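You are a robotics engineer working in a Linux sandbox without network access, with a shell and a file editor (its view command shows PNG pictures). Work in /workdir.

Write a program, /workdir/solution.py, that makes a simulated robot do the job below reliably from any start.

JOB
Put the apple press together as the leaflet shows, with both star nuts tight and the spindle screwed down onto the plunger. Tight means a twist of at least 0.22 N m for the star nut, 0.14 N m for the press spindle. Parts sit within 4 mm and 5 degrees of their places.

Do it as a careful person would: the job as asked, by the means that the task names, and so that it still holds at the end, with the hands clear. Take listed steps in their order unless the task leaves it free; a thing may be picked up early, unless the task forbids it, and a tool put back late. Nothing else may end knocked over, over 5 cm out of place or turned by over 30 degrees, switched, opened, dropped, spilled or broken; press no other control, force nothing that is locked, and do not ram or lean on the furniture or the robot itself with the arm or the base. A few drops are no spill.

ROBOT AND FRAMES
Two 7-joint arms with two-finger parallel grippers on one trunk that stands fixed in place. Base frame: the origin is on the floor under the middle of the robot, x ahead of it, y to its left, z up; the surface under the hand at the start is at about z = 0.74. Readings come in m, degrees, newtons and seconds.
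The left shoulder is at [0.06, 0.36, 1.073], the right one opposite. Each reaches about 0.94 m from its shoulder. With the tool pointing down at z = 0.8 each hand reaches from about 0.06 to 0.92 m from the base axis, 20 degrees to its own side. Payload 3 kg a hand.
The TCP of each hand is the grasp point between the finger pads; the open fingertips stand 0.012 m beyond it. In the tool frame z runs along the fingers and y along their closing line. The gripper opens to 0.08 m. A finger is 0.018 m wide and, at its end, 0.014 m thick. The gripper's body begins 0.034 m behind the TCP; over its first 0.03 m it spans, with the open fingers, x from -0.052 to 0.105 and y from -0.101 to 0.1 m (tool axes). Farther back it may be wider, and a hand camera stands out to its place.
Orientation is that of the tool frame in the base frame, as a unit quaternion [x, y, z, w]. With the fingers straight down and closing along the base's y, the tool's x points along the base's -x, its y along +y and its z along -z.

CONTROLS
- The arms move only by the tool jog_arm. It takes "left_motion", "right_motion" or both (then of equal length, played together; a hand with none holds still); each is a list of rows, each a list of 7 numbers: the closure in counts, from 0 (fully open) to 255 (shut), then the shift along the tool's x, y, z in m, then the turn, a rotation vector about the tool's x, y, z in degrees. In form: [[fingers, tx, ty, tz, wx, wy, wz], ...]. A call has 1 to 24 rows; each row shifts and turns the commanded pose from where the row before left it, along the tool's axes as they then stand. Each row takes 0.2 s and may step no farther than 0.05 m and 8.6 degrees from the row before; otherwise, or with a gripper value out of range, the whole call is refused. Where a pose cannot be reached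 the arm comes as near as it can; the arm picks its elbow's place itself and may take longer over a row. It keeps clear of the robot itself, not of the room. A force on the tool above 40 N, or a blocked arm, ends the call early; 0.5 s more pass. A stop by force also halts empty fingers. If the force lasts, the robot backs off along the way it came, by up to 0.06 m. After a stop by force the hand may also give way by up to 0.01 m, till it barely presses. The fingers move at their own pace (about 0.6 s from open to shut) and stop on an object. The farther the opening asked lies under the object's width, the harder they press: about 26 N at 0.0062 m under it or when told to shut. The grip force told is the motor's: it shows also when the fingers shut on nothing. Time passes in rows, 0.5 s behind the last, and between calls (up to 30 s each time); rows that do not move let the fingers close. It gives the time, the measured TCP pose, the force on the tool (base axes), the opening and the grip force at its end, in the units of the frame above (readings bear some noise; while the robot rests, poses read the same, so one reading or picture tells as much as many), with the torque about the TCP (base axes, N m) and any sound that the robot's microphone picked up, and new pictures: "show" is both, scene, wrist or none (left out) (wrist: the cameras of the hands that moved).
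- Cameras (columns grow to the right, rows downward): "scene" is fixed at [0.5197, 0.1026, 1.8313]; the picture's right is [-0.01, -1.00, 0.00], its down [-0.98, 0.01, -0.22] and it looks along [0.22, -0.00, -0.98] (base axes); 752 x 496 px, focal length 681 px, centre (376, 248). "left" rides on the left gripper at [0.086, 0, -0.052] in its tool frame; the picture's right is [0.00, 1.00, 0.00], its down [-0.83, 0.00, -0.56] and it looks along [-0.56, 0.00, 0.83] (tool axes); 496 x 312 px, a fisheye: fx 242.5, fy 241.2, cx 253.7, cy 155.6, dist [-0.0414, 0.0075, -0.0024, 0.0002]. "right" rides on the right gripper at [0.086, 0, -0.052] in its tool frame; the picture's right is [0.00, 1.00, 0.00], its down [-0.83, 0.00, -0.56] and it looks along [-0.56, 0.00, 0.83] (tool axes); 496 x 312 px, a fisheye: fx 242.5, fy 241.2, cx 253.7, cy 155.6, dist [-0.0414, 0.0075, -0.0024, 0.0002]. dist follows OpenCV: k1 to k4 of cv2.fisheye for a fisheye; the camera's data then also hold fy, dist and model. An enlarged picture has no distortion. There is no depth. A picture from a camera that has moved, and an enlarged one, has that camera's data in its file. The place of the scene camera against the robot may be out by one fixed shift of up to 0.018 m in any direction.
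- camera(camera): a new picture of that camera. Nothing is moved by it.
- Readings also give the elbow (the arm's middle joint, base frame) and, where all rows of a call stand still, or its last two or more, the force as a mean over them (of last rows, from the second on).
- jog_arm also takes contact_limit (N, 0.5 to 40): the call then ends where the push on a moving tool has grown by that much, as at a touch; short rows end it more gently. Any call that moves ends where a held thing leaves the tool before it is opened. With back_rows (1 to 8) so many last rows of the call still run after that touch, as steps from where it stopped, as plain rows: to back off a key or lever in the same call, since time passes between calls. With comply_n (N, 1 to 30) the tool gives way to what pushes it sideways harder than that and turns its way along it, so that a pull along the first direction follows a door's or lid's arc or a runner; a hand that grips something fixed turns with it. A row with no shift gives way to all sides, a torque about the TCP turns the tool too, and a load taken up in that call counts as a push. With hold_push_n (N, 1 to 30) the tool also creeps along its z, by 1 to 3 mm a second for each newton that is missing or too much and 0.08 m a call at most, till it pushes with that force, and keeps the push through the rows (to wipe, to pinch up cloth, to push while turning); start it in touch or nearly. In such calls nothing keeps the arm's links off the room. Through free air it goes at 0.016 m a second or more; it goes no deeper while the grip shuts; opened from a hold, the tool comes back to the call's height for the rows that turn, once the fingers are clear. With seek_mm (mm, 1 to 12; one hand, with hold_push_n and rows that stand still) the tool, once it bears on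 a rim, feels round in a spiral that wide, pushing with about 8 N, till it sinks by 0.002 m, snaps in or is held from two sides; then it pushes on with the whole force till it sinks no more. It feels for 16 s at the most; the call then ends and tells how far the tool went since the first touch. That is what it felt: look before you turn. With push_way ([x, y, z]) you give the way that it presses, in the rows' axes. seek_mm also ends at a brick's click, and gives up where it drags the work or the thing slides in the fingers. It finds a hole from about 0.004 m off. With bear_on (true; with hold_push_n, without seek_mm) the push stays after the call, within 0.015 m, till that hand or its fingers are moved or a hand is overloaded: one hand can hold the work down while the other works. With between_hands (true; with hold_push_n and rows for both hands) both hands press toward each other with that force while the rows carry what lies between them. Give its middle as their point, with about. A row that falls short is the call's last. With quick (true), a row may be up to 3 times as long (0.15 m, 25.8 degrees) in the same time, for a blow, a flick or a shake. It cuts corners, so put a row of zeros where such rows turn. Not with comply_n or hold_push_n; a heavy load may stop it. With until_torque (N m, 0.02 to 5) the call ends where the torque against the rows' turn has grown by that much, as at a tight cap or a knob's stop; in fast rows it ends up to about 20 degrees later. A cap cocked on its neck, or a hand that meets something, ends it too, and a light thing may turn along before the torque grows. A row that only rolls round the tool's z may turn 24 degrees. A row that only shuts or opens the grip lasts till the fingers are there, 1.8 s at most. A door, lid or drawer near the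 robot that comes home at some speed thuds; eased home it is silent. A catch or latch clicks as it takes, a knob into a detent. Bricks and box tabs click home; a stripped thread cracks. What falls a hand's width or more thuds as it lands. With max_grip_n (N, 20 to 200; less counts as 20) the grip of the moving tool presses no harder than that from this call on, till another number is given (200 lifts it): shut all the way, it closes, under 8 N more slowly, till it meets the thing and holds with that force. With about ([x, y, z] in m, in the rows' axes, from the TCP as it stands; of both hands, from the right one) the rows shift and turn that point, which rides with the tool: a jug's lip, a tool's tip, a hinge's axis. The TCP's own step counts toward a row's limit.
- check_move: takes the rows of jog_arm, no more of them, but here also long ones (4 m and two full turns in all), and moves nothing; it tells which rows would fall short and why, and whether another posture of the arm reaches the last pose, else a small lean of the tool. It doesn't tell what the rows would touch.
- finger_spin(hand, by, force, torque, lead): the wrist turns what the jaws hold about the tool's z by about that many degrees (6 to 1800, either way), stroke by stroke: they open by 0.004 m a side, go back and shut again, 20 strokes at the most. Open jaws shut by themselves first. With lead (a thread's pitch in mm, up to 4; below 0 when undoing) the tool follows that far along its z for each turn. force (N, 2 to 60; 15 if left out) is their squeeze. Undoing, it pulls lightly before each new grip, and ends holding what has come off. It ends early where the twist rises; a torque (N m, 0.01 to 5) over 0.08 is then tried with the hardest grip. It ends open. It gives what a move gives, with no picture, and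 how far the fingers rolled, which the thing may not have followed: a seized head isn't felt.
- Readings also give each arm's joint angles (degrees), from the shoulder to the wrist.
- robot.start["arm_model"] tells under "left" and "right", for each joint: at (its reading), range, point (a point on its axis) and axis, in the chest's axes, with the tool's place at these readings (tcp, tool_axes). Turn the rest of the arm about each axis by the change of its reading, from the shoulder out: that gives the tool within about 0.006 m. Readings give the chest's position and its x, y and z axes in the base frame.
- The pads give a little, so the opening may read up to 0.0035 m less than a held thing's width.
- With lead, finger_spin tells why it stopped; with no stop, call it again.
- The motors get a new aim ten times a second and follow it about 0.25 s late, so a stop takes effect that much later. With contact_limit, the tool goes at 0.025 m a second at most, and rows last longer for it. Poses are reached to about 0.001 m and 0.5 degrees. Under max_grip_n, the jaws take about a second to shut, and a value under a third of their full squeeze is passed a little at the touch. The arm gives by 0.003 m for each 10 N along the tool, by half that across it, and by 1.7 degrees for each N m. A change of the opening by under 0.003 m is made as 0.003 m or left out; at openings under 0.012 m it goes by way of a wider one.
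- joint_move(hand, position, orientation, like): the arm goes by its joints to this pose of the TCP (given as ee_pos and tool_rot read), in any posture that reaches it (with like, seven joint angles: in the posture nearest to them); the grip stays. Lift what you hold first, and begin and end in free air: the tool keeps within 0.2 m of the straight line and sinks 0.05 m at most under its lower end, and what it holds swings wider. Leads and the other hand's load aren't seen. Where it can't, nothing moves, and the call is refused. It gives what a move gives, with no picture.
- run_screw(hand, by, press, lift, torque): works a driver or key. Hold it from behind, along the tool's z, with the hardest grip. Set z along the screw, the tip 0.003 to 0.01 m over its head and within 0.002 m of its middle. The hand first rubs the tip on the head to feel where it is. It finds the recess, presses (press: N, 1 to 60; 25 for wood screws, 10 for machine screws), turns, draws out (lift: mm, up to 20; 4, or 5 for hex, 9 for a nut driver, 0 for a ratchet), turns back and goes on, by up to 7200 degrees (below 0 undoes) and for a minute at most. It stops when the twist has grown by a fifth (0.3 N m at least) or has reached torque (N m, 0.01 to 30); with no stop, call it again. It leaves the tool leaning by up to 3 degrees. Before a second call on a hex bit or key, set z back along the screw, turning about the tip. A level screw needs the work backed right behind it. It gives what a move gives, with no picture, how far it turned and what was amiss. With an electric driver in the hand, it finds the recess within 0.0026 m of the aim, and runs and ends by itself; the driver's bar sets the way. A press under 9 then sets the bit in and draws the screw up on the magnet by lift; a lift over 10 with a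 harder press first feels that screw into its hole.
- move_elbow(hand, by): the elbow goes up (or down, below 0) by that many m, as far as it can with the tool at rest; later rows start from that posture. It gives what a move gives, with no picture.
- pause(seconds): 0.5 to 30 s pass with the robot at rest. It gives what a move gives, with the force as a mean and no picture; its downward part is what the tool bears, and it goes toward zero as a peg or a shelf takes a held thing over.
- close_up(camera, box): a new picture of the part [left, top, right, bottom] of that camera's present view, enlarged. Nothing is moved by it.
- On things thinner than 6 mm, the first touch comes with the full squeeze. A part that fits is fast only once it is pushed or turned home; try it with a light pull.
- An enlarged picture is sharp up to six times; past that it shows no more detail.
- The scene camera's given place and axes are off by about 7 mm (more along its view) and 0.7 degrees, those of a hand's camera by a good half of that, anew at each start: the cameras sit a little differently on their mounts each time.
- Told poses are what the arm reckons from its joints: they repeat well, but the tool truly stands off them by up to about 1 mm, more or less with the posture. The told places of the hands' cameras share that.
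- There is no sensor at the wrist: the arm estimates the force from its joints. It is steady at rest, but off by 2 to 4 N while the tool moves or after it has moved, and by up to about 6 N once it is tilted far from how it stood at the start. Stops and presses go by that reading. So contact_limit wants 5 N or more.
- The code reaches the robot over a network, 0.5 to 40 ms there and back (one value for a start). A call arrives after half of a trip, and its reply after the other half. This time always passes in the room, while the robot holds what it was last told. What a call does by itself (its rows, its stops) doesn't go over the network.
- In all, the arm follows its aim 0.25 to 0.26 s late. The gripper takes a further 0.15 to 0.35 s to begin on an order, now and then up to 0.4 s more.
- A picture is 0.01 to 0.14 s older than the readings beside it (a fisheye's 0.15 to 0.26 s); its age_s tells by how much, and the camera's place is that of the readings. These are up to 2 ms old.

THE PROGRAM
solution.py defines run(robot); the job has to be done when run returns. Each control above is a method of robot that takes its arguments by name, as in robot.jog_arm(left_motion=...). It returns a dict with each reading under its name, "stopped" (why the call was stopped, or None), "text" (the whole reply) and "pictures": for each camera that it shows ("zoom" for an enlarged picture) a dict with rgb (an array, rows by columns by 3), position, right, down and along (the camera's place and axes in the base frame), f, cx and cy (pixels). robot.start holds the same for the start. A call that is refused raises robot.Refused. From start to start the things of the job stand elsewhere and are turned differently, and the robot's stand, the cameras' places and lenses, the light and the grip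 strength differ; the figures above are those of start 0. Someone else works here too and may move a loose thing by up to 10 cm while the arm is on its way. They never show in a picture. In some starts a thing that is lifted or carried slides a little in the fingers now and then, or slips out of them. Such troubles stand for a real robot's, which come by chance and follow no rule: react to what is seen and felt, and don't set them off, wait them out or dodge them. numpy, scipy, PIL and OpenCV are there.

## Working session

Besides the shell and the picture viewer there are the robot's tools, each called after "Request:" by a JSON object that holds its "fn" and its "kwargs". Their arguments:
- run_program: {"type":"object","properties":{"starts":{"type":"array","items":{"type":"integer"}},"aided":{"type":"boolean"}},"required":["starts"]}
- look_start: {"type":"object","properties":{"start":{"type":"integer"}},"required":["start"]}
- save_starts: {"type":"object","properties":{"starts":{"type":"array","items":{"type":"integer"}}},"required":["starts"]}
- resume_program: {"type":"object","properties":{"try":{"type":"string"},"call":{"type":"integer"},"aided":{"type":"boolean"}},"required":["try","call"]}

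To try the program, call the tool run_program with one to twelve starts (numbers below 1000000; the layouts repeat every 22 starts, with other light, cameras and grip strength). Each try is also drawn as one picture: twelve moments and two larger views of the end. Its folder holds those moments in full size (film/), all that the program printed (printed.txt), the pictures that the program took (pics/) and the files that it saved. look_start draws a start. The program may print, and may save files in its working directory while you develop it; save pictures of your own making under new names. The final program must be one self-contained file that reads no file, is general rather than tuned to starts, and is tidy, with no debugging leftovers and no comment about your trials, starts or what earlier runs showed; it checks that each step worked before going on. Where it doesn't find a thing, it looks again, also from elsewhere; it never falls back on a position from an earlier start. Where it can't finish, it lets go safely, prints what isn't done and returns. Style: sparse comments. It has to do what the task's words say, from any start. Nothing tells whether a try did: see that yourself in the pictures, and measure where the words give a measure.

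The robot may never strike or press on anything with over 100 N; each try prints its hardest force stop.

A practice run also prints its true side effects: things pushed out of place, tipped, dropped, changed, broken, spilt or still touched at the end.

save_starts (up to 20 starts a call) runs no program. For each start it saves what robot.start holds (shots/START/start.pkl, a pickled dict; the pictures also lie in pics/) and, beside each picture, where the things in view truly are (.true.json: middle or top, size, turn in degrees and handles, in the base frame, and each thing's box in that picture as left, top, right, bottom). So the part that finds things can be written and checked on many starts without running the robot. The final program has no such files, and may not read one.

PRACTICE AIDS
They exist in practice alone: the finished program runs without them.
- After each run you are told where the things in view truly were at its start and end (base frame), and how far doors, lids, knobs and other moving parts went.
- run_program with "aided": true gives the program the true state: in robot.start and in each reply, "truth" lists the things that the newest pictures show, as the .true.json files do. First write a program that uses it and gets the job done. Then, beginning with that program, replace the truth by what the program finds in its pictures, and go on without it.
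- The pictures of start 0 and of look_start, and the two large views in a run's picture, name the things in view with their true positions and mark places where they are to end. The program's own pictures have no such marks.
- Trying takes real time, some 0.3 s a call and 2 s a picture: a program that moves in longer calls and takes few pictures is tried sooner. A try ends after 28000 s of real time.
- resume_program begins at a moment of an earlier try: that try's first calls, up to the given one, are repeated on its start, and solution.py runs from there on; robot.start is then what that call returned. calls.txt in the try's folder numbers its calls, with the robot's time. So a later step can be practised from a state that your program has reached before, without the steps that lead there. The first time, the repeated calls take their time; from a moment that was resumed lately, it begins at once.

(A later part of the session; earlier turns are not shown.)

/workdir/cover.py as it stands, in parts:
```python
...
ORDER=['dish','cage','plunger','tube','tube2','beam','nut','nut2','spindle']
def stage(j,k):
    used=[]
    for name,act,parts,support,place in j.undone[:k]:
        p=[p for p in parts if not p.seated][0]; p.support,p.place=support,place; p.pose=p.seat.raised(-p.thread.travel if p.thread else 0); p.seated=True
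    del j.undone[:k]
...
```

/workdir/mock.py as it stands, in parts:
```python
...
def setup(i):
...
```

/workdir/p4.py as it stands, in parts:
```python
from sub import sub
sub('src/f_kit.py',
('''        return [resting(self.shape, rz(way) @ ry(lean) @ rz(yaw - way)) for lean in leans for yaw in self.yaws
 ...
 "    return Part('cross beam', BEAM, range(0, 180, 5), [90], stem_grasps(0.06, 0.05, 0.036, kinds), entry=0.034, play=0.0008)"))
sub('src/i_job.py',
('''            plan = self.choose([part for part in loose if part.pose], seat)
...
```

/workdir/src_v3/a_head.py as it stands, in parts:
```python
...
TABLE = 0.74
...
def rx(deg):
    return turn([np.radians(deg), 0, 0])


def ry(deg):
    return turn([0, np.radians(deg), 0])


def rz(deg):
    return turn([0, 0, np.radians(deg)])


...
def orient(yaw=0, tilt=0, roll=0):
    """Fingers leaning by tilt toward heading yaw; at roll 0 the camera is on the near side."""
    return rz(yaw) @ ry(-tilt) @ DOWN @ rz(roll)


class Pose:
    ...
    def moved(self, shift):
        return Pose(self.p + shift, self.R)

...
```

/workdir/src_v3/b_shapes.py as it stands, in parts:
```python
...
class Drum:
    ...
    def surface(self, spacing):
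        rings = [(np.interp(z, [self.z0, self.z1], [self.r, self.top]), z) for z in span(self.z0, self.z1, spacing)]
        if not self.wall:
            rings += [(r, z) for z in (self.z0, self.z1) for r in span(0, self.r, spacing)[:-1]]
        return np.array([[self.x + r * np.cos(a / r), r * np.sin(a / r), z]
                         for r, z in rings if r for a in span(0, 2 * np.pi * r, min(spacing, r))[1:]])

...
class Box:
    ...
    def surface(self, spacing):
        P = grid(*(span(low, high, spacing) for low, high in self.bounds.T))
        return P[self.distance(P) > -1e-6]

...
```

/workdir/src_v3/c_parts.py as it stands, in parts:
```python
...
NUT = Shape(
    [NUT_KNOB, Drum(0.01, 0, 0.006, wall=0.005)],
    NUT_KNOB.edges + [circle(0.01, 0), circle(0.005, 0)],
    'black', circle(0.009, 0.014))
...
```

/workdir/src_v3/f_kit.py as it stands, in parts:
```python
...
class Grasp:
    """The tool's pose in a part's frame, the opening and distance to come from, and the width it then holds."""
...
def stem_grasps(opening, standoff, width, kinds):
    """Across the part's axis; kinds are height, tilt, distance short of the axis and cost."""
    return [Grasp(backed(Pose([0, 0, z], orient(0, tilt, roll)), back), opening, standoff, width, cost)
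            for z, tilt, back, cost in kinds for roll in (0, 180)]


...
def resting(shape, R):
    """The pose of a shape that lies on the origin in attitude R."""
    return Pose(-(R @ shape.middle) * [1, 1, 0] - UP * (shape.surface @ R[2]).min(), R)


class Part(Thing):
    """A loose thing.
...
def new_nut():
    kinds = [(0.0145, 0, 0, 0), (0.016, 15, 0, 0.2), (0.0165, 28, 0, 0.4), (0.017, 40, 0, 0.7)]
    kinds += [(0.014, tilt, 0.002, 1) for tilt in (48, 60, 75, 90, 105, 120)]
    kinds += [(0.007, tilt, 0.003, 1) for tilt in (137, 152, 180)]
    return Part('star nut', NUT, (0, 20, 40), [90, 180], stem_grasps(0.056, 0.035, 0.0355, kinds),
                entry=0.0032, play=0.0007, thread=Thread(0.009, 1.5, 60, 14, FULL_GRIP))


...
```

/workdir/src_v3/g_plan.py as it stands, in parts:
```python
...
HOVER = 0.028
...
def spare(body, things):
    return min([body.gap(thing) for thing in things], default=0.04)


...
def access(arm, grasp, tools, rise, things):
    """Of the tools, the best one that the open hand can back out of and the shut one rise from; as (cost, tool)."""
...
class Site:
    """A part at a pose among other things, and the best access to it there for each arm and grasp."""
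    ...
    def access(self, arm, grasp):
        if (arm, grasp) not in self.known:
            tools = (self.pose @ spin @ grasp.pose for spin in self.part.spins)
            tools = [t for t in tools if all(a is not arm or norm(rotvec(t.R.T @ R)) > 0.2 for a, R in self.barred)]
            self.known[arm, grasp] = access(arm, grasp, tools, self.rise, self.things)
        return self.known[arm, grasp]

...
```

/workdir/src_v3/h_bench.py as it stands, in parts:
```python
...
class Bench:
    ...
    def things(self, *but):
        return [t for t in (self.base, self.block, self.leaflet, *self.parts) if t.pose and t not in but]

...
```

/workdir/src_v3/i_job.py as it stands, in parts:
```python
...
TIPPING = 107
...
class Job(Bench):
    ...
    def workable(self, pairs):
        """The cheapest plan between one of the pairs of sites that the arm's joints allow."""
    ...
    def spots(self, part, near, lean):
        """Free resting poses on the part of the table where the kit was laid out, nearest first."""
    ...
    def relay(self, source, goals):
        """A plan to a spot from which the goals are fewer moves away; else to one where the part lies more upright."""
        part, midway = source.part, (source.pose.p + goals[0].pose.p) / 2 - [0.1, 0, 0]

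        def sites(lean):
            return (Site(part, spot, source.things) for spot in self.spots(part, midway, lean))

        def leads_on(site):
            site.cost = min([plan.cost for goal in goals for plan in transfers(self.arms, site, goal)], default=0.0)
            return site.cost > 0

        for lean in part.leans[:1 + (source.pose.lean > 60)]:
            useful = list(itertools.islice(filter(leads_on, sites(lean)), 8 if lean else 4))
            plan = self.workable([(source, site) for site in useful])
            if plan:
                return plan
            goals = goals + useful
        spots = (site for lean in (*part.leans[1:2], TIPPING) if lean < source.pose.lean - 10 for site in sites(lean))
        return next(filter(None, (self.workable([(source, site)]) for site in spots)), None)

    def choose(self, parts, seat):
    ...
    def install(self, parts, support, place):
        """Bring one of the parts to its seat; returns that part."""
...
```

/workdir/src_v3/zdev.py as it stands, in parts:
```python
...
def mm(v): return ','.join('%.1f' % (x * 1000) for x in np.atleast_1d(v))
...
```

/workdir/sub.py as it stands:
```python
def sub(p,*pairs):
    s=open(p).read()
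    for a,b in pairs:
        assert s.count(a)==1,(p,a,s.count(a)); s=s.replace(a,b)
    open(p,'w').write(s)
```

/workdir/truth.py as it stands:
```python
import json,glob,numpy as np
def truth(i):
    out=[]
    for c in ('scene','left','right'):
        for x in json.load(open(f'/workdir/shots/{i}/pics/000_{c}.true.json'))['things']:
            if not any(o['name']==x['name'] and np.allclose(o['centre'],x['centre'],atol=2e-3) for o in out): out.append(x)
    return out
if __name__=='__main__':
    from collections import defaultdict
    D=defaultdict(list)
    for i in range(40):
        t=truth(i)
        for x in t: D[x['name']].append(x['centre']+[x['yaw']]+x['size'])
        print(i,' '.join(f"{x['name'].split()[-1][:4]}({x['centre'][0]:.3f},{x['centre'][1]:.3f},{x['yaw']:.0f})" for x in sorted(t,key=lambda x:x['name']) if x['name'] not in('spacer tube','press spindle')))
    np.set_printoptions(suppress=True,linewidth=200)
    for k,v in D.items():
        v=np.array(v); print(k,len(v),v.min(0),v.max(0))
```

```bash
cd /workdir && cat mock.py && cat src/h_bench.py
```

```text
import glob,pickle,sys,time
for f in sorted(glob.glob('/workdir/src/[a-i]_*.py')): exec(compile(open(f).read(),f,'exec'))
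from truth import truth
def mm(v): return ','.join('%.0f' % (x * 1000) for x in np.atleast_1d(v))
def desc(t,a=None): return f'b{a.bend(t):.0f} '*1 + desc0(t) if a else desc0(t)
def desc0(t): return f'lean{np.degrees(np.arccos(-t.axis[2])):.0f}@{heading(t.axis):.0f} cam{t.yaw:.0f}'
class Robot:
    class Refused(Exception): pass
    def __init__(s,i): s.start=pickle.load(open(f'/workdir/shots/{i}/start.pkl','rb'))
PATH=[]
def follow(self,poses,**o):
    for a,b in zip([self.aim]+poses,poses):
        s=a.inverse()@b; assert norm(s.p)<0.05 and np.degrees(norm(rotvec(s.R)))<8.6,(norm(s.p),np.degrees(norm(rotvec(s.R))))
    if poses: self.pose=self.aim=poses[-1]
    self.width=self.opening if self.opening else self.grasp.width if self.load else WANT[0]
    if self.load: self.carry(); PATH.append([height(Thing(self.load.shape,p@self.grip)) for p in poses])
    return False
Arm.follow=follow; Arm.can_follow=lambda s,*p: True; Arm.rest=lambda s,*a: None; Arm.look=lambda s,*a: None
WANT=[0]
class Mock(Job):
    verbose=False
    def calibrate(s): pass
    def survey(s,needed):
        s.take_stations(STATIONS[0])
        for p in needed:
            if not p.pose:
                lean=min(p.leans,key=lambda l:abs(l-p.last.lean)); m=p.last.at(p.shape.middle)
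                p.pose=resting(p.shape,rz(heading(p.last.axis))@ry(lean)).moved([*m[:2],TABLE])
    def spot_check(s,*a): return 0
    def measure(s,*a): return 0
    def pick(s,plan): WANT[0]=plan.grasp.width; super().pick(plan)
    def lower(s,arm,goal,*a): arm.move(goal)
    def inspect(s,*a): pass
    def choose(s,parts,seat):
        t=time.time(); p=super().choose(parts,seat); part=p.source.part; g=p.target.pose
        s.notes.append(f'{part.name[-5:]}:{p.arm.side[0]}{part.grasps.index(p.grasp)} {p.cost:.1f} b{p.arm.bend(p.pick):.0f}/{p.arm.bend(p.place):.0f}'+(('+'+mm(g.p[2]-seat.p[2]))*bool(g.p[2]>seat.p[2]) if norm((g.p-seat.p)[:2])<1e-3 else ' RELAY'+mm(g.p[:2])+' lean%.0f'%g.lean))
        if s.verbose: print(s.notes[-1],'pick',desc(p.pick,p.arm),'place',desc(p.place,p.arm),'%.1fs'%(time.time()-t))
        return p
    def watch(s,*a,**k):
        t=time.time(); arm=super().watch(*a,**k)
        if s.verbose: print('    watch',arm.side,mm(arm.pose.p),desc(arm.pose),'%.1fs'%(time.time()-t))
    def travel(s,arm,goal,*a,**k):
        t=time.time(); super().travel(arm,goal,*a,**k)
        if s.verbose and (arm.load or time.time()-t>1): print('    travel',arm.side,'%.1fs'%(time.time()-t),arm.load and mm(PATH[-1][::3]))
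    def fasten(s,parts,support,place):
        part=s.install(parts,support,place); g=part.grasps[0]; site=Site(part,part.pose,s.things(part),0)
        (c,tool),arm=min(((site.access(arm,g),arm) for arm in s.arms),key=lambda i:i[0][0]); assert tool
        s.park(arm.other); s.come_to(arm,part,g,tool); arm.move(backed(tool,g.standoff)); part.pose=part.pose.raised(-part.thread.travel)
    def persist(s,action,*d): action(*d)
def setup(i):
    j=Mock(Robot(i)); j.notes=[]; T=truth(i)
    def get(n): return [Pose([*t['centre'][:2],t['foot_top_z'][0]],rz(t['yaw'])) for t in T if t['name']==n]
    j.base.pose=Pose([0.77,0.11,0.74],rz(90)); j.leaflet.pose=Pose([1.005,0.35,0.873],rz(-84)@rx(60))
    for p,n in ((j.dish,'juice dish'),(j.cage,'slatted cage'),(j.plunger,'press plunger'),(j.beam,'cross beam'),(j.spindle,'press spindle')): p.pose=get(n)[0]
    for p,q in zip(j.tubes+j.nuts,get('spacer tube')+get('star nut')): p.pose=q
    j.block.pose=Pose([*(j.spindle.pose.p-0.075*j.spindle.pose.R[:,0])[:2],0.74],j.spindle.pose.R)
    c=np.vstack([t.surface[:,:2] for t in j.things(j.leaflet)]); j.area=(c.min(0),c.max(0))
    return j
if __name__=='__main__':
    for i in map(int,sys.argv[1:]):
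        j=setup(i); j.verbose=len(sys.argv)==2; t=time.time()
        try: j.assemble()
        except Trouble as e: j.notes.append('TROUBLE '+str(e))
        print(i,'%.0fs'%(time.time()-t),' | '.join(j.notes),flush=True)


# ---------------------------------------------------------------- the bench: what is where, and getting about

FAINT, LIKELY, GOOD, SURE = 0.3, 0.36, 0.48, 0.55
CLOSE_REACHES, DRIFT = (14, 9, 5, 3, 2), 0.0008
TILES = grid(span(0.55, 1.05, 0.1), span(-0.5, 0.8, 0.1), [TABLE])
# Where the two hands stand to see the whole table: first from the front, then from other sides.
STATIONS = [
    (Pose([0.58, 0.36, 1.14], orient()), Pose([0.58, -0.17, 1.14], orient())),
    (Pose([0.7, 0.5, 1.1], orient(-75)), Pose([0.7, -0.32, 1.1], orient(75))),
    (Pose([0.56, 0.55, 1.12], orient(20)), Pose([0.56, 0.03, 1.12], orient())),
    (Pose([0.6, 0.15, 1.12], orient()), Pose([0.58, -0.42, 1.12], orient(-10)))]
# Distance and tool attitude of the views of the base from which each camera's mounting is found.
CALIBRATION = {
    'left': [(0.34, 0, 0, 0), (0.34, -90, 0, 0), (0.3, 0, 34, 180), (0.34, 45, 5, 0), (0.36, -25, 20, 0)],
    'right': [(0.34, 30, 0, 0), (0.35, 85, 10, 0), (0.3, 35, 34, 180), (0.34, -15, 10, 0), (0.38, 40, 22, 0)]}


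def refuted(part, pose):
    return any(norm(pose.at(part.shape.middle) - place) < 0.012 for place in part.refuted)


def plausible(part, body, things, give):
    """Whether a part can be there: borne by something, inside nothing, and not where it was sought in vain."""
    if refuted(part, body.pose):
        return False
    if part.seat and norm(body.pose.p - part.seat.p) < 0.015 and body.pose.lean < 10:
        return True
    gaps = [body.gap(t) for t in things]
    inside = [gap < -give and not (t.shape is BLOCK and body.shape in (TUBE, SPINDLE) and body.pose.lean < 10)
              or t.shape is body.shape and norm(body.middle - t.middle) < 0.012 for gap, t in zip(gaps, things)]
    return not any(inside) and height(body) > -give and min(height(body), *gaps) < 2 * give


class Bench:
    def __init__(self, robot):
        self.robot = robot
        self.arms = left, right = Arm(robot, 'left'), Arm(robot, 'right')
        left.other, right.other = right, left
        self.base = Part('base', BASE, range(0, 180, 6))
        self.block = Part('peg block', BLOCK, range(0, 180, 6))
        self.leaflet = Thing(LEAFLET)
        self.dish, self.cage, self.plunger = new_dish(), new_cage(), new_plunger()
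        self.beam, self.spindle = new_beam(), new_spindle()
        self.tubes, self.nuts = [new_tube(), new_tube()], [new_nut(), new_nut()]
        self.parts = [self.beam, self.dish, self.cage, self.spindle, self.plunger, *self.tubes, *self.nuts]
        self.area = None

    def things(self, *but):
        return [t for t in (self.base, self.block, self.leaflet, *self.parts) if t.pose and t not in but]

    # Getting about.

    def way_to(self, arm, goal):
        lanes = [self.base.pose.p[0] - d for d in (0.125, 0.175)] if self.base.pose else []
        return route(arm, goal, self.things(arm.load), lanes)

    def travel(self, arm, goal, opening=None, poses=None):
        arm.opening = arm.opening if opening is None else opening
        if norm(arm.aim.p - goal.p) < 0.001 and norm(rotvec(arm.aim.R.T @ goal.R)) < 0.01:
            return
        poses = poses or self.way_to(arm, goal)
        if not poses and not arm.other.load and norm(arm.other.aim.p - self.parking(arm.other).p) > 0.01:
            self.park(arm.other)
            poses = self.way_to(arm, goal)
        if not poses:
            raise Trouble(f'no free way for the {arm.side} hand')
        if arm.follow(poses):
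            arm.other.rest()
            raise Trouble(f'the {arm.side} hand was stopped on its way')
        arm.arrive(goal)

    def parking(self, arm):
        return Pose([0.5, 0.46 * arm.sign, 1.1], orient())

    def park(self, arm):
        self.travel(arm, self.parking(arm), OPEN)
        if arm.wound:
            arm.unwind()

    def take_stations(self, station):
        for arm in self.arms:
            if arm.wound:
                self.park(arm)
        for arm, goal in sorted(zip(self.arms, station), key=lambda pair: pair[0].sign * (pair[0].aim.p - pair[1].p)[1]):
            self.travel(arm, goal, OPEN)
        return [arm.look_ahead(1) for arm in self.arms]

    def watch(self, arms, subject, rival, stops=(), floor=0.0):
        """Bring one of the free hands' cameras to bear on a thing, clear of the other hand at its coming stops."""
        options = []
        for arm in arms:
            busy = [link for tool in [arm.other.pose, *stops] for link in arm.other.links(tool, OPEN)]
            options += vantages(arm, subject, self.things(subject), busy, rival, floor)
        for _, arm, tool in cheapest(options)[:12]:
            arm.opening = OPEN
            poses = arm.can_pass(tool) and self.way_to(arm, tool)
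            if poses:
                self.travel(arm, tool, poses=poses)
                return arm
        raise Trouble(f'no place to see the {subject.name} from')

    # Seeing.

    def calibrate(self):
        """Find the base, and from several views of it how each camera sits on its hand."""
        slack = [0.01, 0.01, 0.001, 0.002, 0.002, 0.05]
        seeds = [Pose(tile, rz(yaw)) for tile in TILES for yaw in self.base.yaws]
        for station in STATIONS:
            wide = self.take_stations(station)
            found = [Thing(BASE, pose) for view in wide for _, pose in scan([view], BASE, seeds, square(0.05, 0.005), 0.005)[:3]]
            rated = [(rate(wide, base, slack, drift=0.006, reaches=(10, 6, 3, 2)), base.pose) for base in found]
            quality, pose = max(rated, key=first, default=(0, None))
            if quality < LIKELY:
                continue
            views = []
            for arm in self.arms:
                self.park(arm.other)
                for distance, *attitude in CALIBRATION[arm.side]:
                    self.travel(arm, facing(pose.at([0, 0, 0.05]), distance, orient(*attitude)))
                    views.append(arm.look_ahead(0.22))
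            base = Thing(BASE, pose)
            if fit(views, base, slack, drift=0.006, reaches=(20, 14, 10, 6, 3)) > 0.45:
                fit(views, base, slack, drift=0.0004, reaches=(8, 7, 6, 4, 3, 2), mounts=True)
                self.base.pose = base.pose
                return
        raise GiveUp('the base was not found')

    def follow_base(self, views):
        """The base stands loose; where it has been pushed, all that sits on it has gone along."""
        trial = Thing(BASE, self.base.pose)
        quality = rate(views, trial, [0.005, 0.005, 0.0003, 0.001, 0.001, 0.03], self.things(self.base), reaches=(10, 6, 3, 2))
        if quality > LIKELY and norm(trial.surface - self.base.surface).max() > 0.0028:
            change = trial.pose @ self.base.pose.inverse()
            for part in [self.base] + [part for part in self.parts if part.seated]:
                part.pose = change @ part.pose

    def find_leaflet(self, views):
        seeds = [Pose(tile + UP * 0.133, rz(yaw - 90) @ rx(60)) for tile in TILES + [0.1, 0, 0] for yaw in span(-40, 40, 5)]
        quality, pose = recognise(views, LEAFLET, seeds, square(0.05, 0.008), 0.01, [0.01, 0.01, 0.003, 0.02, 0.02, 0.05])
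        self.leaflet.pose = pose if quality > SURE else None

    def levels(self, place, part):
        """The heights above the table on which a thing may have come to lie near a place."""
        tops = [TABLE] + [thing.pose.at(solid.bounds[1])[2] for thing in self.things(part, self.leaflet)
                          for solid in thing.shape.solids
                          if norm((thing.middle - place)[:2]) < thing.shape.radius + 0.04 and np.ptp(solid.bounds[:, 1]) > 0.03]
        return [low for low in tops[1:] if not any(0 < low - top < 0.006 for top in tops)]

    def searches(self, part):
        """Seed poses and shifts about them for a part whose place is not known; the likelier ones first."""
        def on(places, leans):
            return [pose.moved(place) for pose in part.attitudes(leans) for place in places], square(0.05, 0.004)

        holes = {TUBE: (PEGS, BLOCK_TOP), SPINDLE: (SOCKETS, 0.004)}.get(part.shape)
        if holes and self.block.pose:
            yield [self.block.pose @ Pose([x, 0, holes[1]], rz(yaw)) for x in holes[0] for yaw in part.yaws], square(0.008, 0.002)
        if part.last:
            near = square(0.1, 0.1) + [*part.last.at(part.shape.middle)[:2], TABLE]
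            yield [part.last, part.seat or part.last], grid(*[span(-0.012, 0.012, 0.004)] * 3)
            yield on(near, part.leans)
            yield on([[*place[:2], z] for place in near for z in self.levels(place, part)], part.leans)
        yield on(TILES, [0])
        if part.last:
            yield on(TILES, part.leans[1:])

    def pegged(self, body):
        """Whether it is a tube on a peg of the block; there even its faint, mirroring sides are proof enough."""
        if body.shape is not TUBE or not self.block.pose:
            return False
        return norm(self.block.pose.local(body.middle) - TUBE.middle - grid(PEGS, [0], [BLOCK_TOP])).min() < 0.006

    def best_fit(self, part, seeds, shifts, scanned, views, **options):
        """The pose about the seeds that the views bear out best, as (quality, pose)."""
        others, askew = self.things(part), bool(part.last)
        trials = (Thing(part.shape, pose) for _, pose in scan(scanned, part.shape, seeds, shifts, 0.003, others))
        rated = [(0.0, None)]
        for trial in itertools.islice((t for t in trials if plausible(part, t, others, 0.008)), 12 if askew else 6):
            quality = rate(views, trial, part.slack(askew), others, **options)
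            if plausible(part, trial, others, 0.004):
                rated.append((quality + 0.14 * self.pegged(trial), trial.pose))
        return max(rated, key=first)

    def hints(self, part, wide, views):
        """Where the views from afar suggest a part, as (quality, pose); the weak hints come last."""
        weak = []
        for seeds, shifts in self.searches(part):
            hint = self.best_fit(part, seeds, shifts, wide, views)
            if hint[0] > GOOD:
                yield hint
            elif hint[0] > LIKELY:
                weak.append(hint)
        for quality, pose in cheapest(weak)[::-1]:
            if not refuted(part, pose):
                yield quality, pose

    def find(self, part, wide, views):
        for quality, part.pose in self.hints(part, wide, views):
            plain = quality > GOOD and not part.last and (part.shape not in (NUT, TUBE) or self.pegged(part))
            if plain or self.examine(part):
                return

    def examine(self, part):
        """Look closely from two sides at a doubtful find; returns whether it is there, whichever way up."""
        views, eye = [], part.middle
        floor = max([BLOCK_TOP + p.shape.bounds[1, 2] + 0.01 for p in self.parts if p is part or not p.pose])
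        try:
            for _ in range(2):
                arm = self.watch(self.arms, part, eye, floor=floor)
                views.append(arm.look(part.surface, 0.04))
                eye = views[-1].camera.p
        except Trouble as trouble:
            print('trouble:', trouble)

        def best(leans):
            seeds = [pose.moved(part.middle - pose.at(part.shape.middle)) for pose in part.attitudes(leans)]
            reach = np.clip(0.4 * part.shape.radius, 0.012, 0.024)
            shifts = grid(*[span(-reach, reach, 0.004)] * 3)
            return self.best_fit(part, seeds, shifts, views, views, reaches=CLOSE_REACHES, drift=DRIFT)

        quality, pose = max((best([lean]) for lean in part.leans), key=first) if views else (0.0, None)
        if views and (quality < SURE or height(Thing(part.shape, pose)) > 0.002):
            propped = best(part.slants())
            quality, pose = propped if propped[0] > quality + 0.02 else (quality, pose)
        if quality < (LIKELY if part.elusive else GOOD):
            part.refuted.append(part.middle)
            part.pose = None
            return False
        part.pose, part.elusive = pose, False
        if height(part) < 0.0025:
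            part.pose = pose.raised(-height(part))
        return True

    def refresh(self, views, part):
        """A part that the views should show, but do not show in its place, is lost."""
        others = self.things(part)
        if exposure(views, part, others) > 0.25:
            trial = Thing(part.shape, part.pose)
            quality = rate(views, trial, part.slack(), others)
            part.quality = part.quality or quality
            if quality < max(0.72 * part.quality, FAINT) or norm(trial.middle - part.middle) > 0.006:
                part.lose()

    def survey(self, needed):
        """Look the table over and find what has moved; from other places too, while a part is missing."""
        loose = [self.block] + [part for part in self.parts if not part.seated]
        sought = [part for part in loose if part.pose or not part.last or part in needed]
        wide, views = [], []
        for part in loose:
            part.refuted = []
        for station in STATIONS:
            wide += self.take_stations(station)
            views += wide[-2:] + [arm.look_ahead(0.18) for arm in self.arms]
            if not self.leaflet.pose:
                self.find_leaflet(wide)
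            if station is STATIONS[0]:
                self.follow_base(wide)
                for part in filter(lambda part: part.pose, loose):
                    self.refresh(views, part)
            for part in loose:
                if not part.pose:
                    self.find(part, wide, views)
            if all(part.pose for part in sought):
                break
        for part in sought:
            part.elusive = not part.pose
        if not any(part.pose for part in needed):
            raise Trouble(f'the {needed[0].name} was not found')
        corners = np.vstack([t.surface[:, :2] for t in self.things(self.leaflet)])
        self.area = self.area or (corners.min(0), corners.max(0))

    def measure(self, arm, views, marks=()):
        """Find how the part sits in the hand; returns how far it has slid since it was last seen."""
        part = arm.load
        before = arm.pose @ arm.grip
        held = before.local(arm.pose.p)
        others = self.things(part)
        options = dict(marks=marks, screens=[t for t in others if t not in marks], drift=DRIFT * bool(marks))

        def rated(pose):
            trial = Thing(part.shape, pose)
            quality = fit(views, trial, [0.002] * 3 + [0.03] * 3, reaches=CLOSE_REACHES, **options)
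            slide = trial.pose.at(held) - arm.pose.p
            return quality - 6 * norm(np.r_[slide[:2], max(slide[2], 0)]), trial.pose

        quality, pose = rated(before)
        if quality < SURE:
            seeds = [before.turned(turn(np.radians(a) * arm.pose.R[:, 1]), arm.pose.p) for a in span(-60, 60, 6)]
            shifts = grid(span(-0.036, 0.036, 0.003), [0], span(-0.036, 0.036, 0.003)) @ arm.pose.R.T
            shifts = shifts[(shifts[:, 2] < 0.005) & (norm(shifts[:, :2]) < 0.012)]
            slid = max((rated(p) for _, p in scan(views, part.shape, seeds, shifts, 0.002, others)[:6]), key=first, default=(0,))
            quality, pose = slid if slid[0] > quality + 0.04 else (quality, pose)
        if quality < 0.22:
            raise Trouble(f'the {part.name} cannot be made out in the hand')
        part.pose, arm.grip = pose, arm.pose.inverse() @ pose
        return norm(pose.at(held) - arm.pose.p)
```

```bash
cd /workdir && cat > t45.py <<'EOF'
import sys
from cover import *
def dbg(name,lean,seed):
    rng=random.Random(seed); j=setup(seed%22); k=ORDER.index(name); stage(j,k)
    _,act,parts,support,place=j.undone[0]
    p=[p for p in parts if not p.seated][-1]
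    side=1 if k<3 else -1
    while True:
        x,y,yaw=rng.uniform(0.56,0.93),0.11+side*rng.uniform(-0.15,0.45),rng.uniform(-180,180)
        R=rz(yaw)@(rx(lean) if name=='beam' else ry(lean))
        p.pose=resting(p.shape,R).moved([x,y,TABLE])
        if spare(p,j.things(p))>0.0 and p.surface[:,0].min()>0.52: break
    print(seed,x,y,yaw,'block',j.block.pose.p,j.block.pose.yaw)
    p.support,p.place=support,place
    src=Site(p,p.pose,j.things(p)); tgt=Site(p,p.seat,j.things(p),p.entry+HOVER)
    spot=Site(p,next(j.spots(p,np.array([0.62,-0.1,TABLE]),0)),j.things(p))
    for i,g in enumerate(p.grasps):
        print(i,'tilt %.0f'%(180-g.pose.lean),' '.join('%s: %.1f %.1f %.1f'%(a.side[0],src.access(a,g)[0],tgt.access(a,g)[0],spot.access(a,g)[0]) for a in j.arms))
for s in sys.argv[1:]: dbg('nut2',90,int(s))
EOF
OMP_NUM_THREADS=1 python3 t45.py 25 11 6; sed -n 1,120p src/e_arm.py
```

```text
25 0.6994760518844428 -0.2960731046357924 123.6408260876072 block [ 0.80923174 -0.1981827   0.74      ] -94.0
0 tilt 0 l: inf 0.2 0.0 r: inf inf 0.0
1 tilt 0 l: inf 0.2 0.0 r: inf inf 0.0
2 tilt 15 l: inf 0.1 0.0 r: inf 0.0 0.0
3 tilt 15 l: inf 0.2 0.1 r: inf 0.2 0.1
4 tilt 28 l: inf 0.1 0.1 r: inf 0.1 0.4
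5 tilt 28 l: inf 0.3 0.3 r: inf 0.3 0.4
6 tilt 40 l: inf 0.2 inf r: inf 0.2 inf
7 tilt 40 l: inf 0.4 0.6 r: inf 0.4 0.7
8 tilt 48 l: inf 0.7 inf r: inf 0.6 inf
9 tilt 48 l: inf 0.7 inf r: inf 0.7 inf
10 tilt 60 l: inf 1.3 inf r: inf 1.1 inf
11 tilt 60 l: inf 1.2 inf r: inf 1.3 inf
12 tilt 75 l: inf 1.9 inf r: inf 1.7 inf
13 tilt 75 l: inf 1.7 inf r: inf 2.4 inf
14 tilt 90 l: inf inf inf r: inf 2.3 inf
15 tilt 90 l: inf inf inf r: inf 2.8 inf
16 tilt 105 l: inf inf inf r: inf inf inf
17 tilt 105 l: inf inf inf r: inf inf inf
18 tilt 120 l: inf inf inf r: inf inf inf
19 tilt 120 l: inf inf inf r: inf inf inf
20 tilt 137 l: inf inf inf r: inf inf inf
21 tilt 137 l: inf inf inf r: inf inf inf
22 tilt 152 l: inf inf inf r: inf inf inf
23 tilt 152 l: inf inf inf r: inf inf inf
24 tilt 180 l: inf inf inf r: inf inf inf
25 tilt 180 l: inf inf inf r: inf inf inf
11 0.7273804347986329 -0.07586343164829758 152.71581024854254 block [ 0.80776826 -0.1591827   0.74      ] -86.0
0 tilt 0 l: inf 0.2 0.0 r: inf inf 0.0
1 tilt 0 l: inf 0.2 0.0 r: inf inf 0.0
2 tilt 15 l: inf 0.1 0.0 r: inf 0.0 0.0
3 tilt 15 l: inf 0.2 0.1 r: inf 0.2 0.1
4 tilt 28 l: inf 0.1 0.1 r: inf 0.1 0.4
5 tilt 28 l: inf 0.3 0.3 r: inf 0.3 0.4
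6 tilt 40 l: inf 0.2 inf r: inf 0.1 inf
7 tilt 40 l: inf 0.4 0.6 r: inf 0.4 0.7
8 tilt 48 l: inf 0.7 inf r: inf 0.6 inf
9 tilt 48 l: inf 0.7 inf r: inf 0.7 inf
10 tilt 60 l: inf 1.3 inf r: inf 1.1 inf
11 tilt 60 l: inf 1.2 inf r: inf 1.3 inf
12 tilt 75 l: inf 1.9 inf r: inf 1.7 inf
13 tilt 75 l: inf 1.7 inf r: inf 2.4 inf
14 tilt 90 l: inf inf inf r: inf 2.4 inf
15 tilt 90 l: inf inf inf r: inf 2.8 inf
16 tilt 105 l: inf inf inf r: inf inf inf
17 tilt 105 l: inf inf inf r: inf inf inf
18 tilt 120 l: inf inf inf r: inf inf inf
19 tilt 120 l: inf inf inf r: inf inf inf
20 tilt 137 l: inf inf inf r: inf inf inf
21 tilt 137 l: inf inf inf r: inf inf inf
22 tilt 152 l: inf inf inf r: inf inf inf
23 tilt 152 l: inf inf inf r: inf inf inf
24 tilt 180 l: inf inf inf r: inf inf inf
25 tilt 180 l: inf inf inf r: inf inf inf
6 0.6567999486895235 0.25972897106895737 58.61468263815635 block [ 0.83869637 -0.22702692  0.74      ] -115.0
0 tilt 0 l: inf 0.2 0.0 r: inf inf 0.0
1 tilt 0 l: inf 0.2 0.0 r: inf inf 0.0
2 tilt 15 l: inf 0.1 0.0 r: inf 0.0 0.0
3 tilt 15 l: inf 0.2 0.1 r: inf 0.2 0.1
4 tilt 28 l: inf 0.1 0.1 r: inf 0.1 0.4
5 tilt 28 l: inf 0.3 0.3 r: inf 0.3 0.4
6 tilt 40 l: inf 0.2 inf r: inf 0.1 inf
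7 tilt 40 l: inf 0.4 0.6 r: inf 0.4 0.7
8 tilt 48 l: inf 0.7 inf r: inf 0.6 inf
9 tilt 48 l: inf 0.7 inf r: inf 0.7 inf
10 tilt 60 l: inf 1.3 inf r: inf 1.1 inf
11 tilt 60 l: inf 1.2 inf r: inf 1.3 inf
12 tilt 75 l: inf 1.9 inf r: inf 1.7 inf
13 tilt 75 l: inf 1.7 inf r: inf 2.4 inf
14 tilt 90 l: inf inf inf r: inf 2.3 inf
15 tilt 90 l: inf inf inf r: inf 2.8 inf
16 tilt 105 l: inf inf inf r: inf inf inf
17 tilt 105 l: inf inf inf r: inf inf inf
18 tilt 120 l: inf inf inf r: inf inf inf
19 tilt 120 l: inf inf inf r: inf inf inf
20 tilt 137 l: inf inf inf r: inf inf inf
21 tilt 137 l: inf inf inf r: inf inf inf
22 tilt 152 l: inf inf inf r: inf inf inf
23 tilt 152 l: inf inf inf r: inf inf inf
24 tilt 180 l: inf inf inf r: inf inf inf
25 tilt 180 l: inf inf inf r: inf inf inf


# ---------------------------------------------------------------- arms

OPEN, FULL_GRIP = 0.08, 200
FIRM = 0.25  # N m, with a margin over the twist that counts as tight
CAMERA = Pose([0.086, 0, -0.052], np.array([[0, 1, 0], [-0.8274, 0, -0.5615], [-0.5615, 0, 0.8274]]).T)
UPPER_ARM, LOWER_ARM = 0.3266, 0.3928


def facing(point, distance, R):
    """The tool pose whose camera has the point straight ahead."""
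    return Pose(point - R @ CAMERA.at([0, 0, distance]), R)


def backed(tool, distance):
    return tool.moved(-distance * tool.axis)


class Arm:
    def __init__(self, robot, side):
        self.robot, self.side = robot, side
        self.sign = 1 if side == 'left' else -1
        self.shoulder = np.add(robot.start['chest position'], robot.start['arm_model'][side]['point'][0])
        self.lens = robot.start['pictures'][side]
        self.read(robot.start)
        self.aim = self.pose
        self.opening = OPEN
        self.mount = np.zeros(6)
        self.shift = self.other = None
        self.load = self.grasp = self.grip = None

    def read(self, reply):
        def value(name):
            return reply[f'{self.side}_{name}']
        self.pose = Pose(value('ee_pos'), Rotation.from_quat(value('tool_rot')).as_matrix())
        self.width, self.joints = value('width'), value('joint angles')
        self.stopped = reply.get('stopped') or ''

    def wrist(self, tool):
        out = unit((tool.p - 0.207 * tool.axis - self.shoulder) * [1, 1, 0])
        return tool.p - 0.207 * tool.axis - 0.088 * swing(-UP, tool.axis) @ out

    def forearm(self, tool):
        """Its direction from the wrist, with the elbow up."""
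        back = self.shoulder - self.wrist(tool)
        reach, back = min(norm(back), UPPER_ARM + LOWER_ARM - 1e-6), unit(back)
        along = (reach ** 2 + LOWER_ARM ** 2 - UPPER_ARM ** 2) / (2 * reach)
        return unit(along * back + np.sqrt(max(LOWER_ARM ** 2 - along ** 2, 0)) * unit(UP - back * back[2]))

    def bend(self, tool):
        """The sixth joint's angle, downward from the forearm's line; it has little range upward."""
        back = self.forearm(tool)
        return np.degrees(np.arctan2(tool.axis @ unit(back * back[2] - UP), -tool.axis @ back)) - 12

    def spare_reach(self, tool):
        return UPPER_ARM + LOWER_ARM - norm(self.wrist(tool) - self.shoulder)

    def roll(self, tool):
        """The last joint's angle from the middle of its range."""
        level = DOWN @ swing(tool.axis, -UP) @ tool.R
        return wrap(heading(level[:, 0]) + heading(tool.p - self.shoulder) - 45 * self.sign)

    def reaches(self, tool):
        return 0.004 < self.spare_reach(tool) < 0.42 and abs(self.roll(tool)) < 150 and self.bend(tool) > -24

    def strain(self, tool):
        """How awkward a tool pose is for the arm."""
        out = unit((tool.p - self.shoulder) * [1, 1, 0])
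        lean = min(tool.axis @ out, 0) ** 2 + np.cross(out, tool.axis)[2] ** 2
        limits = 0.6 * (self.roll(tool) / 150) ** 4 + 0.04 * max(8 - self.bend(tool), 0)
        return 2 * lean + limits + 10 * max(0.03 - self.spare_reach(tool), 0)

    def links(self, tool, width):
        """Fingers, palm, camera bracket, wrist and forearm."""
        hand = [Thing(shape, tool) for shape in (finger_shape(round(width, 3)), PALM, BRACKET, WRIST)]
        return hand + [Thing(FOREARM, Pose(self.wrist(tool), swing(UP, self.forearm(tool))))]

    def sweep(self, start, corners, goal, about=(0, 0, 0), step=0.04):
        """Poses along which the tool's point about passes the corners; the last joint stays off its stops."""
        points = np.array([start.at(about), *corners, goal.at(about)])
        lengths = norm(np.diff(points, axis=0)) + 1e-6
        turning = lengths * (norm(np.diff(points, axis=0)[:, :2]) > 0.3 * lengths)
        turning = turning / turning.sum() if turning.any() else lengths / lengths.sum()
        leans = [rotvec(swing(-UP, pose.axis)) for pose in (start, goal)]
        rolls = [self.roll(pose) - heading(pose.p - self.shoulder) + 45 * self.sign for pose in (start, goal)]
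        if abs(wrap(rolls[1] - rolls[0])) < 20:
            rolls[1] = rolls[0] + wrap(rolls[1] - rolls[0])
        angle = abs(rolls[1] - rolls[0]) + np.degrees(norm(leans[1] - leans[0]))
        poses, done = [], 0.0
        for a, b, length, share in zip(points, points[1:], lengths, turning):
            n = int(np.ceil((length + np.radians(angle * share) * norm(np.array(about))) / step))
            n = max(n, int(np.ceil(angle * share / 8)))
            poses += poses[-1:]
            for t in np.arange(1, n + 1) / n:
                u = done + share * t
                R = turn(leans[0] + u * (leans[1] - leans[0])) @ DOWN @ rz(rolls[0] + u * (rolls[1] - rolls[0]))
                poses.append(Pose(a + t * (b - a) - R @ about, R))
            done += share
        return poses

    def rows(self, poses):
        counts = int(np.clip(round(255 * (1 - self.opening / OPEN)), 0, 255))
        steps = [a.inverse() @ b for a, b in zip([self.aim] + poses, poses)]
        return {self.side + '_motion': [[counts, *map(float, s.p), *map(float, np.degrees(rotvec(s.R)))] for s in steps]}

    def can_follow(self, *legs):
        stride = sum(map(len, legs)) // (25 - len(legs)) + 1
        rows = self.rows([pose for leg in legs for pose in leg[::-stride][::-1]])
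        try:
            return 'fall short' not in self.robot.check_move(**rows)['text']
        except self.robot.Refused:
            return False

    def can_pass(self, *stops):
        return self.can_follow(*(self.sweep(a, [], b) for a, b in zip([self.aim, *stops], stops)))

    def follow(self, poses, **options):
        """Run through the poses; returns whether a touch or a twist ended that early."""
        poses = poses + poses[-1:] * 2
```

```bash
cd /workdir && python3 - <<'EOF'
from sub import sub
sub('src/f_kit.py',
("""    return Part('star nut', NUT, (0, 20, 40), [90, 180], stem_grasps(0.056, 0.035, 0.0355, kinds),
                entry""","""    by_faces = [Grasp(Pose([0, 0, 0.011], orient(0, 90, roll)), 0.04, 0.035, 0.022, 2) for roll in (90, -90)]
    return Part('star nut', NUT, (0, 20, 40), [90, 180], stem_grasps(0.056, 0.035, 0.0355, kinds) + by_faces,
                entry"""))
sub('src/i_job.py',
("""        for lean in part.leans[:1 + (source.pose.lean > 60)]:
""","""        for lean in [lean for lean in part.leans if lean < source.pose.lean + 45]:
"""))
EOF
export OMP_NUM_THREADS=1; (for s in 6 11 12 19; do python3 cover.py nut2 90 $s $((s+1)) 2>&1 | tail -n 1; done) & (for s in 25 29 35; do python3 cover.py nut2 90 $s $((s+1)) 2>&1 | tail -n 1; done); wait
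```

```text
ok   nut2 90 25 (0.70,-0.30) yaw  124 gap 40 6s r nut:r26 4.4 b12/27 RELAY626,-161 lean90 | r nut:l11 2.4 b3/13
ok   nut2 90 6 (0.66,0.26) yaw   59 gap 26 9s r nut:l26 5.0 b28/15 RELAY634,118 lean90 | r nut:r10 2.8 b66/0
ok   nut2 90 29 (0.67,-0.05) yaw  -56 gap 23 8s r nut:l27 4.5 b46/39 RELAY643,-25 lean90 | r nut:r8 2.3 b8/3
FAIL nut2 90 11 (0.73,-0.08) yaw  153 gap 25 6s no way to bring the star nut
ok   nut2 90 35 (0.76,-0.19) yaw   89 gap 8 7s r nut:r26 4.7 b20/34 RELAY663,-114 lean90 | r nut:l11 2.4 b4/13
FAIL nut2 90 12 (0.74,-0.13) yaw   60 gap 2 7s no way to bring the star nut
ok   nut2 90 19 (0.67,0.17) yaw  -86 gap 7 9s r nut:l27 5.2 b10/6 RELAY630,113 lean90 | r nut:l8 2.8 b34/9
```

```bash
cd /workdir && diff -r src_v3 src; export OMP_NUM_THREADS=1; (python3 cover.py nut2 90 0 40 > c1.txt 2>&1) & (python3 cover.py nut2 180 40 90 > c2.txt 2>&1); wait; grep -c ^ok c1.txt c2.txt; grep FAIL c1.txt c2.txt | cut -c1-150
```

```text
diff -r src_v3/f_kit.py src/f_kit.py
112c112,113
<     return Part('star nut', NUT, (0, 20, 40), [90, 180], stem_grasps(0.056, 0.035, 0.0355, kinds),
---
>     by_faces = [Grasp(Pose([0, 0, 0.011], orient(0, 90, roll)), 0.04, 0.035, 0.022, 2) for roll in (90, -90)]
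>     return Part('star nut', NUT, (0, 20, 40), [90, 180], stem_grasps(0.056, 0.035, 0.0355, kinds) + by_faces,
diff -r src_v3/i_job.py src/i_job.py
107c107
<         for lean in part.leans[:1 + (source.pose.lean > 60)]:
---
>         for lean in [lean for lean in part.leans if lean < source.pose.lean + 45]:
Still running in the background as job /tmp/bash_jobs.1000/1fec295abb7a (pid 9813).
```

```bash
cd /workdir && wc -l c1.txt c2.txt; grep -c ^ok c1.txt c2.txt; grep FAIL c1.txt c2.txt | cut -c1-170
```

```text
  40 c1.txt
  31 c2.txt
  71 total
c1.txt:27
c2.txt:21
c1.txt:FAIL nut2 90 2 (0.91,-0.31) yaw -160 gap 27 4s no way to bring the star nut
c1.txt:FAIL nut2 90 5 (0.91,-0.18) yaw  152 gap 40 7s no way to bring the star nut
c1.txt:FAIL nut2 90 9 (0.88,0.26) yaw    1 gap 23 8s no way to bring the star nut
c1.txt:FAIL nut2 90 11 (0.73,-0.08) yaw  153 gap 25 6s no way to bring the star nut
c1.txt:FAIL nut2 90 12 (0.74,-0.13) yaw   60 gap 2 6s no way to bring the star nut
c1.txt:FAIL nut2 90 15 (0.92,0.25) yaw   85 gap 9 8s no way to bring the star nut
c1.txt:FAIL nut2 90 20 (0.90,-0.15) yaw   96 gap 17 7s no way to bring the star nut
c1.txt:FAIL nut2 90 22 (0.91,0.18) yaw -171 gap 23 10s no way to bring the star nut
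c1.txt:FAIL nut2 90 23 (0.90,-0.31) yaw  141 gap 18 4s no way to bring the star nut
c1.txt:FAIL nut2 90 24 (0.93,0.14) yaw   62 gap 7 9s no way to bring the star nut
c1.txt:FAIL nut2 90 26 (0.93,0.01) yaw  124 gap 40 9s no way to bring the star nut
c1.txt:FAIL nut2 90 34 (0.89,-0.27) yaw  -49 gap 40 5s no way to bring the star nut
c1.txt:FAIL nut2 90 37 (0.87,-0.24) yaw    5 gap 5 5s no way to bring the star nut
c2.txt:FAIL nut2 180 41 (0.90,-0.09) yaw   68 gap 1 32s no way to bring the star nut
c2.txt:FAIL nut2 180 46 (0.89,0.02) yaw   32 gap 23 27s no way to bring the star nut
c2.txt:FAIL nut2 180 52 (0.92,0.23) yaw   81 gap 6 36s no way to bring the star nut
c2.txt:FAIL nut2 180 54 (0.90,0.18) yaw   20 gap 32 38s no way to bring the star nut
c2.txt:FAIL nut2 180 56 (0.92,-0.08) yaw   -9 gap 40 37s no way to bring the star nut
c2.txt:FAIL nut2 180 58 (0.91,0.24) yaw  -18 gap 16 41s no way to bring the star nut
c2.txt:FAIL nut2 180 62 (0.90,0.16) yaw  169 gap 31 38s no way to bring the star nut
c2.txt:FAIL nut2 180 65 (0.72,-0.06) yaw   18 gap 10 32s no way to bring the star nut
c2.txt:FAIL nut2 180 69 (0.87,-0.08) yaw  119 gap 2 41s no way to bring the star nut
c2.txt:FAIL nut2 180 70 (0.90,0.08) yaw  -15 gap 31 43s no way to bring the star nut
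```

```bash
cd /workdir && kill -- -$(cat /tmp/bash_jobs.1000/1fec295abb7a/pid); sed -i "s/for s in sys.argv\[1:\]: dbg('nut2',90,int(s))/for s in sys.argv[2:]: dbg('nut2',int(sys.argv[1]),int(s))/" t45.py && OMP_NUM_THREADS=1 python3 t45.py 180 65 | cut -c1-80 | tail -n 12; grep ^ok c2.txt | head -n 12 | cut -c1-220
```

```text
16 tilt 105 l: inf inf inf r: inf inf inf
17 tilt 105 l: inf inf inf r: inf inf inf
18 tilt 120 l: inf inf inf r: inf inf inf
19 tilt 120 l: inf inf inf r: inf inf inf
20 tilt 137 l: inf inf inf r: inf inf inf
21 tilt 137 l: inf inf inf r: inf inf inf
22 tilt 152 l: inf inf inf r: inf inf inf
23 tilt 152 l: inf inf inf r: inf inf inf
24 tilt 180 l: inf inf inf r: inf inf inf
25 tilt 180 l: inf inf inf r: inf inf inf
26 tilt 90 l: inf inf inf r: inf inf inf
27 tilt 90 l: inf inf inf r: inf inf inf
ok   nut2 180 40 (0.73,-0.27) yaw -169 gap 18 31s r nut:r20 3.8 b-23/-15 RELAY621,-146 lean107 | r nut:r8 2.5 b94/3
ok   nut2 180 42 (0.64,-0.18) yaw   64 gap 40 37s r nut:l20 2.0 b10/2 RELAY583,-71 lean107 | r nut:r10 2.7 b71/0
ok   nut2 180 43 (0.57,-0.16) yaw -128 gap 40 31s r nut:l20 2.2 b5/3 RELAY606,-61 lean107 | r nut:r12 2.8 b53/4
ok   nut2 180 44 (0.71,-0.07) yaw  130 gap 34 39s r nut:l20 2.4 b20/1 RELAY637,-18 lean107 | r nut:r14 3.3 b38/147
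ok   nut2 180 45 (0.66,-0.03) yaw -151 gap 19 37s r nut:l20 2.3 b16/-1 RELAY605,-31 lean107 | r nut:r12 2.8 b55/4
ok   nut2 180 47 (0.69,-0.05) yaw  -39 gap 17 35s r nut:l20 2.5 b29/0 RELAY611,-33 lean107 | r nut:r12 2.8 b55/3
ok   nut2 180 48 (0.67,-0.30) yaw -111 gap 40 34s r nut:r20 2.9 b15/-16 RELAY617,-144 lean107 | r nut:r8 2.5 b93/3
ok   nut2 180 49 (0.58,0.01) yaw -140 gap 40 38s r nut:r20 2.5 b18/-3 RELAY573,27 lean107 | r nut:r12 2.8 b54/4
ok   nut2 180 50 (0.65,-0.02) yaw  169 gap 26 42s r nut:l20 2.6 b20/-7 RELAY582,10 lean107 | r nut:r12 2.8 b54/4
ok   nut2 180 51 (0.65,-0.04) yaw -122 gap 32 41s r nut:l20 2.4 b15/-3 RELAY586,-20 lean107 | r nut:r12 2.8 b53/4
ok   nut2 180 53 (0.79,-0.27) yaw  -16 gap 10 35s r nut:r20 3.5 b-21/-9 RELAY684,-151 lean107 | r nut:r10 2.8 b87/0
ok   nut2 180 55 (0.59,-0.31) yaw -126 gap 40 35s r nut:l20 1.8 b10/12 RELAY573,-155 lean107 | r nut:r8 2.5 b85/3
```

```bash
cd /workdir && python3 - <<'EOF'
from sub import sub
sub('src/i_job.py',
("""        for lean in [lean for lean in part.leans if lean < source.pose.lean + 45]:
""","""        for lean in part.leans[:1 + (source.pose.lean > 60)]:
"""),
("""        spots = (site for lean in (*part.leans[1:2], TIPPING) if lean < source.pose.lean - 10 for site in sites(lean))
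        return next(filter(None, (self.workable([(source, site)]) for site in spots)), None)
""","""        leans = [lean for lean in (*part.leans[1:2], TIPPING) if lean < source.pose.lean - 10] + [180] * (source.pose.lean > 170)
        return next(filter(None, (self.workable([(source, site)]) for lean in leans for site in sites(lean))), None)
"""),
('''"""A plan to a spot from which the goals are fewer moves away; else to one where the part lies more upright."""''',
 '''"""A plan to a spot that is fewer moves from the goals; else to one where the part lies more upright or more freely."""'''))
EOF
cat > t46.py <<'EOF'
import sys
from cover import *
def at(name,lean,seed,x,y,yaw):
    j=setup(seed%22); k=ORDER.index(name); stage(j,k)
    _,act,parts,support,place=j.undone[0]
    p=[p for p in parts if not p.seated][-1]
    for o in parts:
        if o is not p and not o.seated: o.seated=True
    p.pose=resting(p.shape,rz(yaw)@ry(lean)).moved([x,y,TABLE]); g=spare(p,j.things(p)); t=time.time()
    if g<=0: return
    try: j.install([p],support,place); ok='ok  '
    except Trouble as e: ok='FAIL'; j.notes.append(str(e)[:28])
    print(ok,name,lean,seed,'(%.2f,%.2f) gap %s %.0fs'%(x,y,mm(g),time.time()-t),' | '.join(j.notes),flush=True)
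for s in sys.argv[1:]:
    for x,y in ((0.82,-0.07),(0.85,-0.14),(0.78,-0.05),(0.84,-0.33)): at('nut2',180,int(s),x,y,20)
EOF
export OMP_NUM_THREADS=1; (timeout 500 python3 t46.py 1 3 > c1.txt 2>&1) & (timeout 500 python3 t46.py 13 15 > c2.txt 2>&1); wait; cat c1.txt c2.txt | cut -c1-220
```

```text
Traceback (most recent call last):
  File "/workdir/t46.py", line 15, in <module>
    for x,y in ((0.82,-0.07),(0.85,-0.14),(0.78,-0.05),(0.84,-0.33)): at('nut2',180,int(s),x,y,20)
                                                                      ~~^^^^^^^^^^^^^^^^^^^^^^^^^^
  File "/workdir/t46.py", line 11, in at
    try: j.install([p],support,place); ok='ok  '
         ~~~~~~~~~^^^^^^^^^^^^^^^^^^^
  File "/workdir/src/i_job.py", line 271, in install
    plan = self.choose([part for part in loose if part.pose], seat)
  File "/workdir/mock.py", line 35, in choose
    t=time.time(); p=super().choose(parts,seat); part=p.source.part; g=p.target.pose
                     ~~~~~~~~~~~~~~^^^^^^^^^^^^
  File "/workdir/src/i_job.py", line 128, in choose
    plan = plan or self.relay(source, targets)
                   ~~~~~~~~~~^^^^^^^^^^^^^^^^^
  File "/workdir/src/i_job.py", line 113, in relay
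    leans = [lean for lean in (*part.leans[1:2], TIPPING) if lean < source.pose.lean - 10] + [180] * (source.pose.lean > 170)
                                                                                             ~~~~~~^~~~~~~~~~~~~~~~~~~~~~~~~~
TypeError: can't multiply sequence by non-int of type 'numpy.bool'
Traceback (most recent call last):
  File "/workdir/t46.py", line 15, in <module>
    for x,y in ((0.82,-0.07),(0.85,-0.14),(0.78,-0.05),(0.84,-0.33)): at('nut2',180,int(s),x,y,20)
                                                                      ~~^^^^^^^^^^^^^^^^^^^^^^^^^^
  File "/workdir/t46.py", line 11, in at
    try: j.install([p],support,place); ok='ok  '
         ~~~~~~~~~^^^^^^^^^^^^^^^^^^^
  File "/workdir/src/i_job.py", line 271, in install
    plan = self.choose([part for part in loose if part.pose], seat)
  File "/workdir/mock.py", line 35, in choose
    t=time.time(); p=super().choose(parts,seat); part=p.source.part; g=p.target.pose
                     ~~~~~~~~~~~~~~^^^^^^^^^^^^
  File "/workdir/src/i_job.py", line 128, in choose
    plan = plan or self.relay(source, targets)
                   ~~~~~~~~~~^^^^^^^^^^^^^^^^^
  File "/workdir/src/i_job.py", line 113, in relay
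    leans = [lean for lean in (*part.leans[1:2], TIPPING) if lean < source.pose.lean - 10] + [180] * (source.pose.lean > 170)
                                                                                             ~~~~~~^~~~~~~~~~~~~~~~~~~~~~~~~~
TypeError: can't multiply sequence by non-int of type 'numpy.bool'
```

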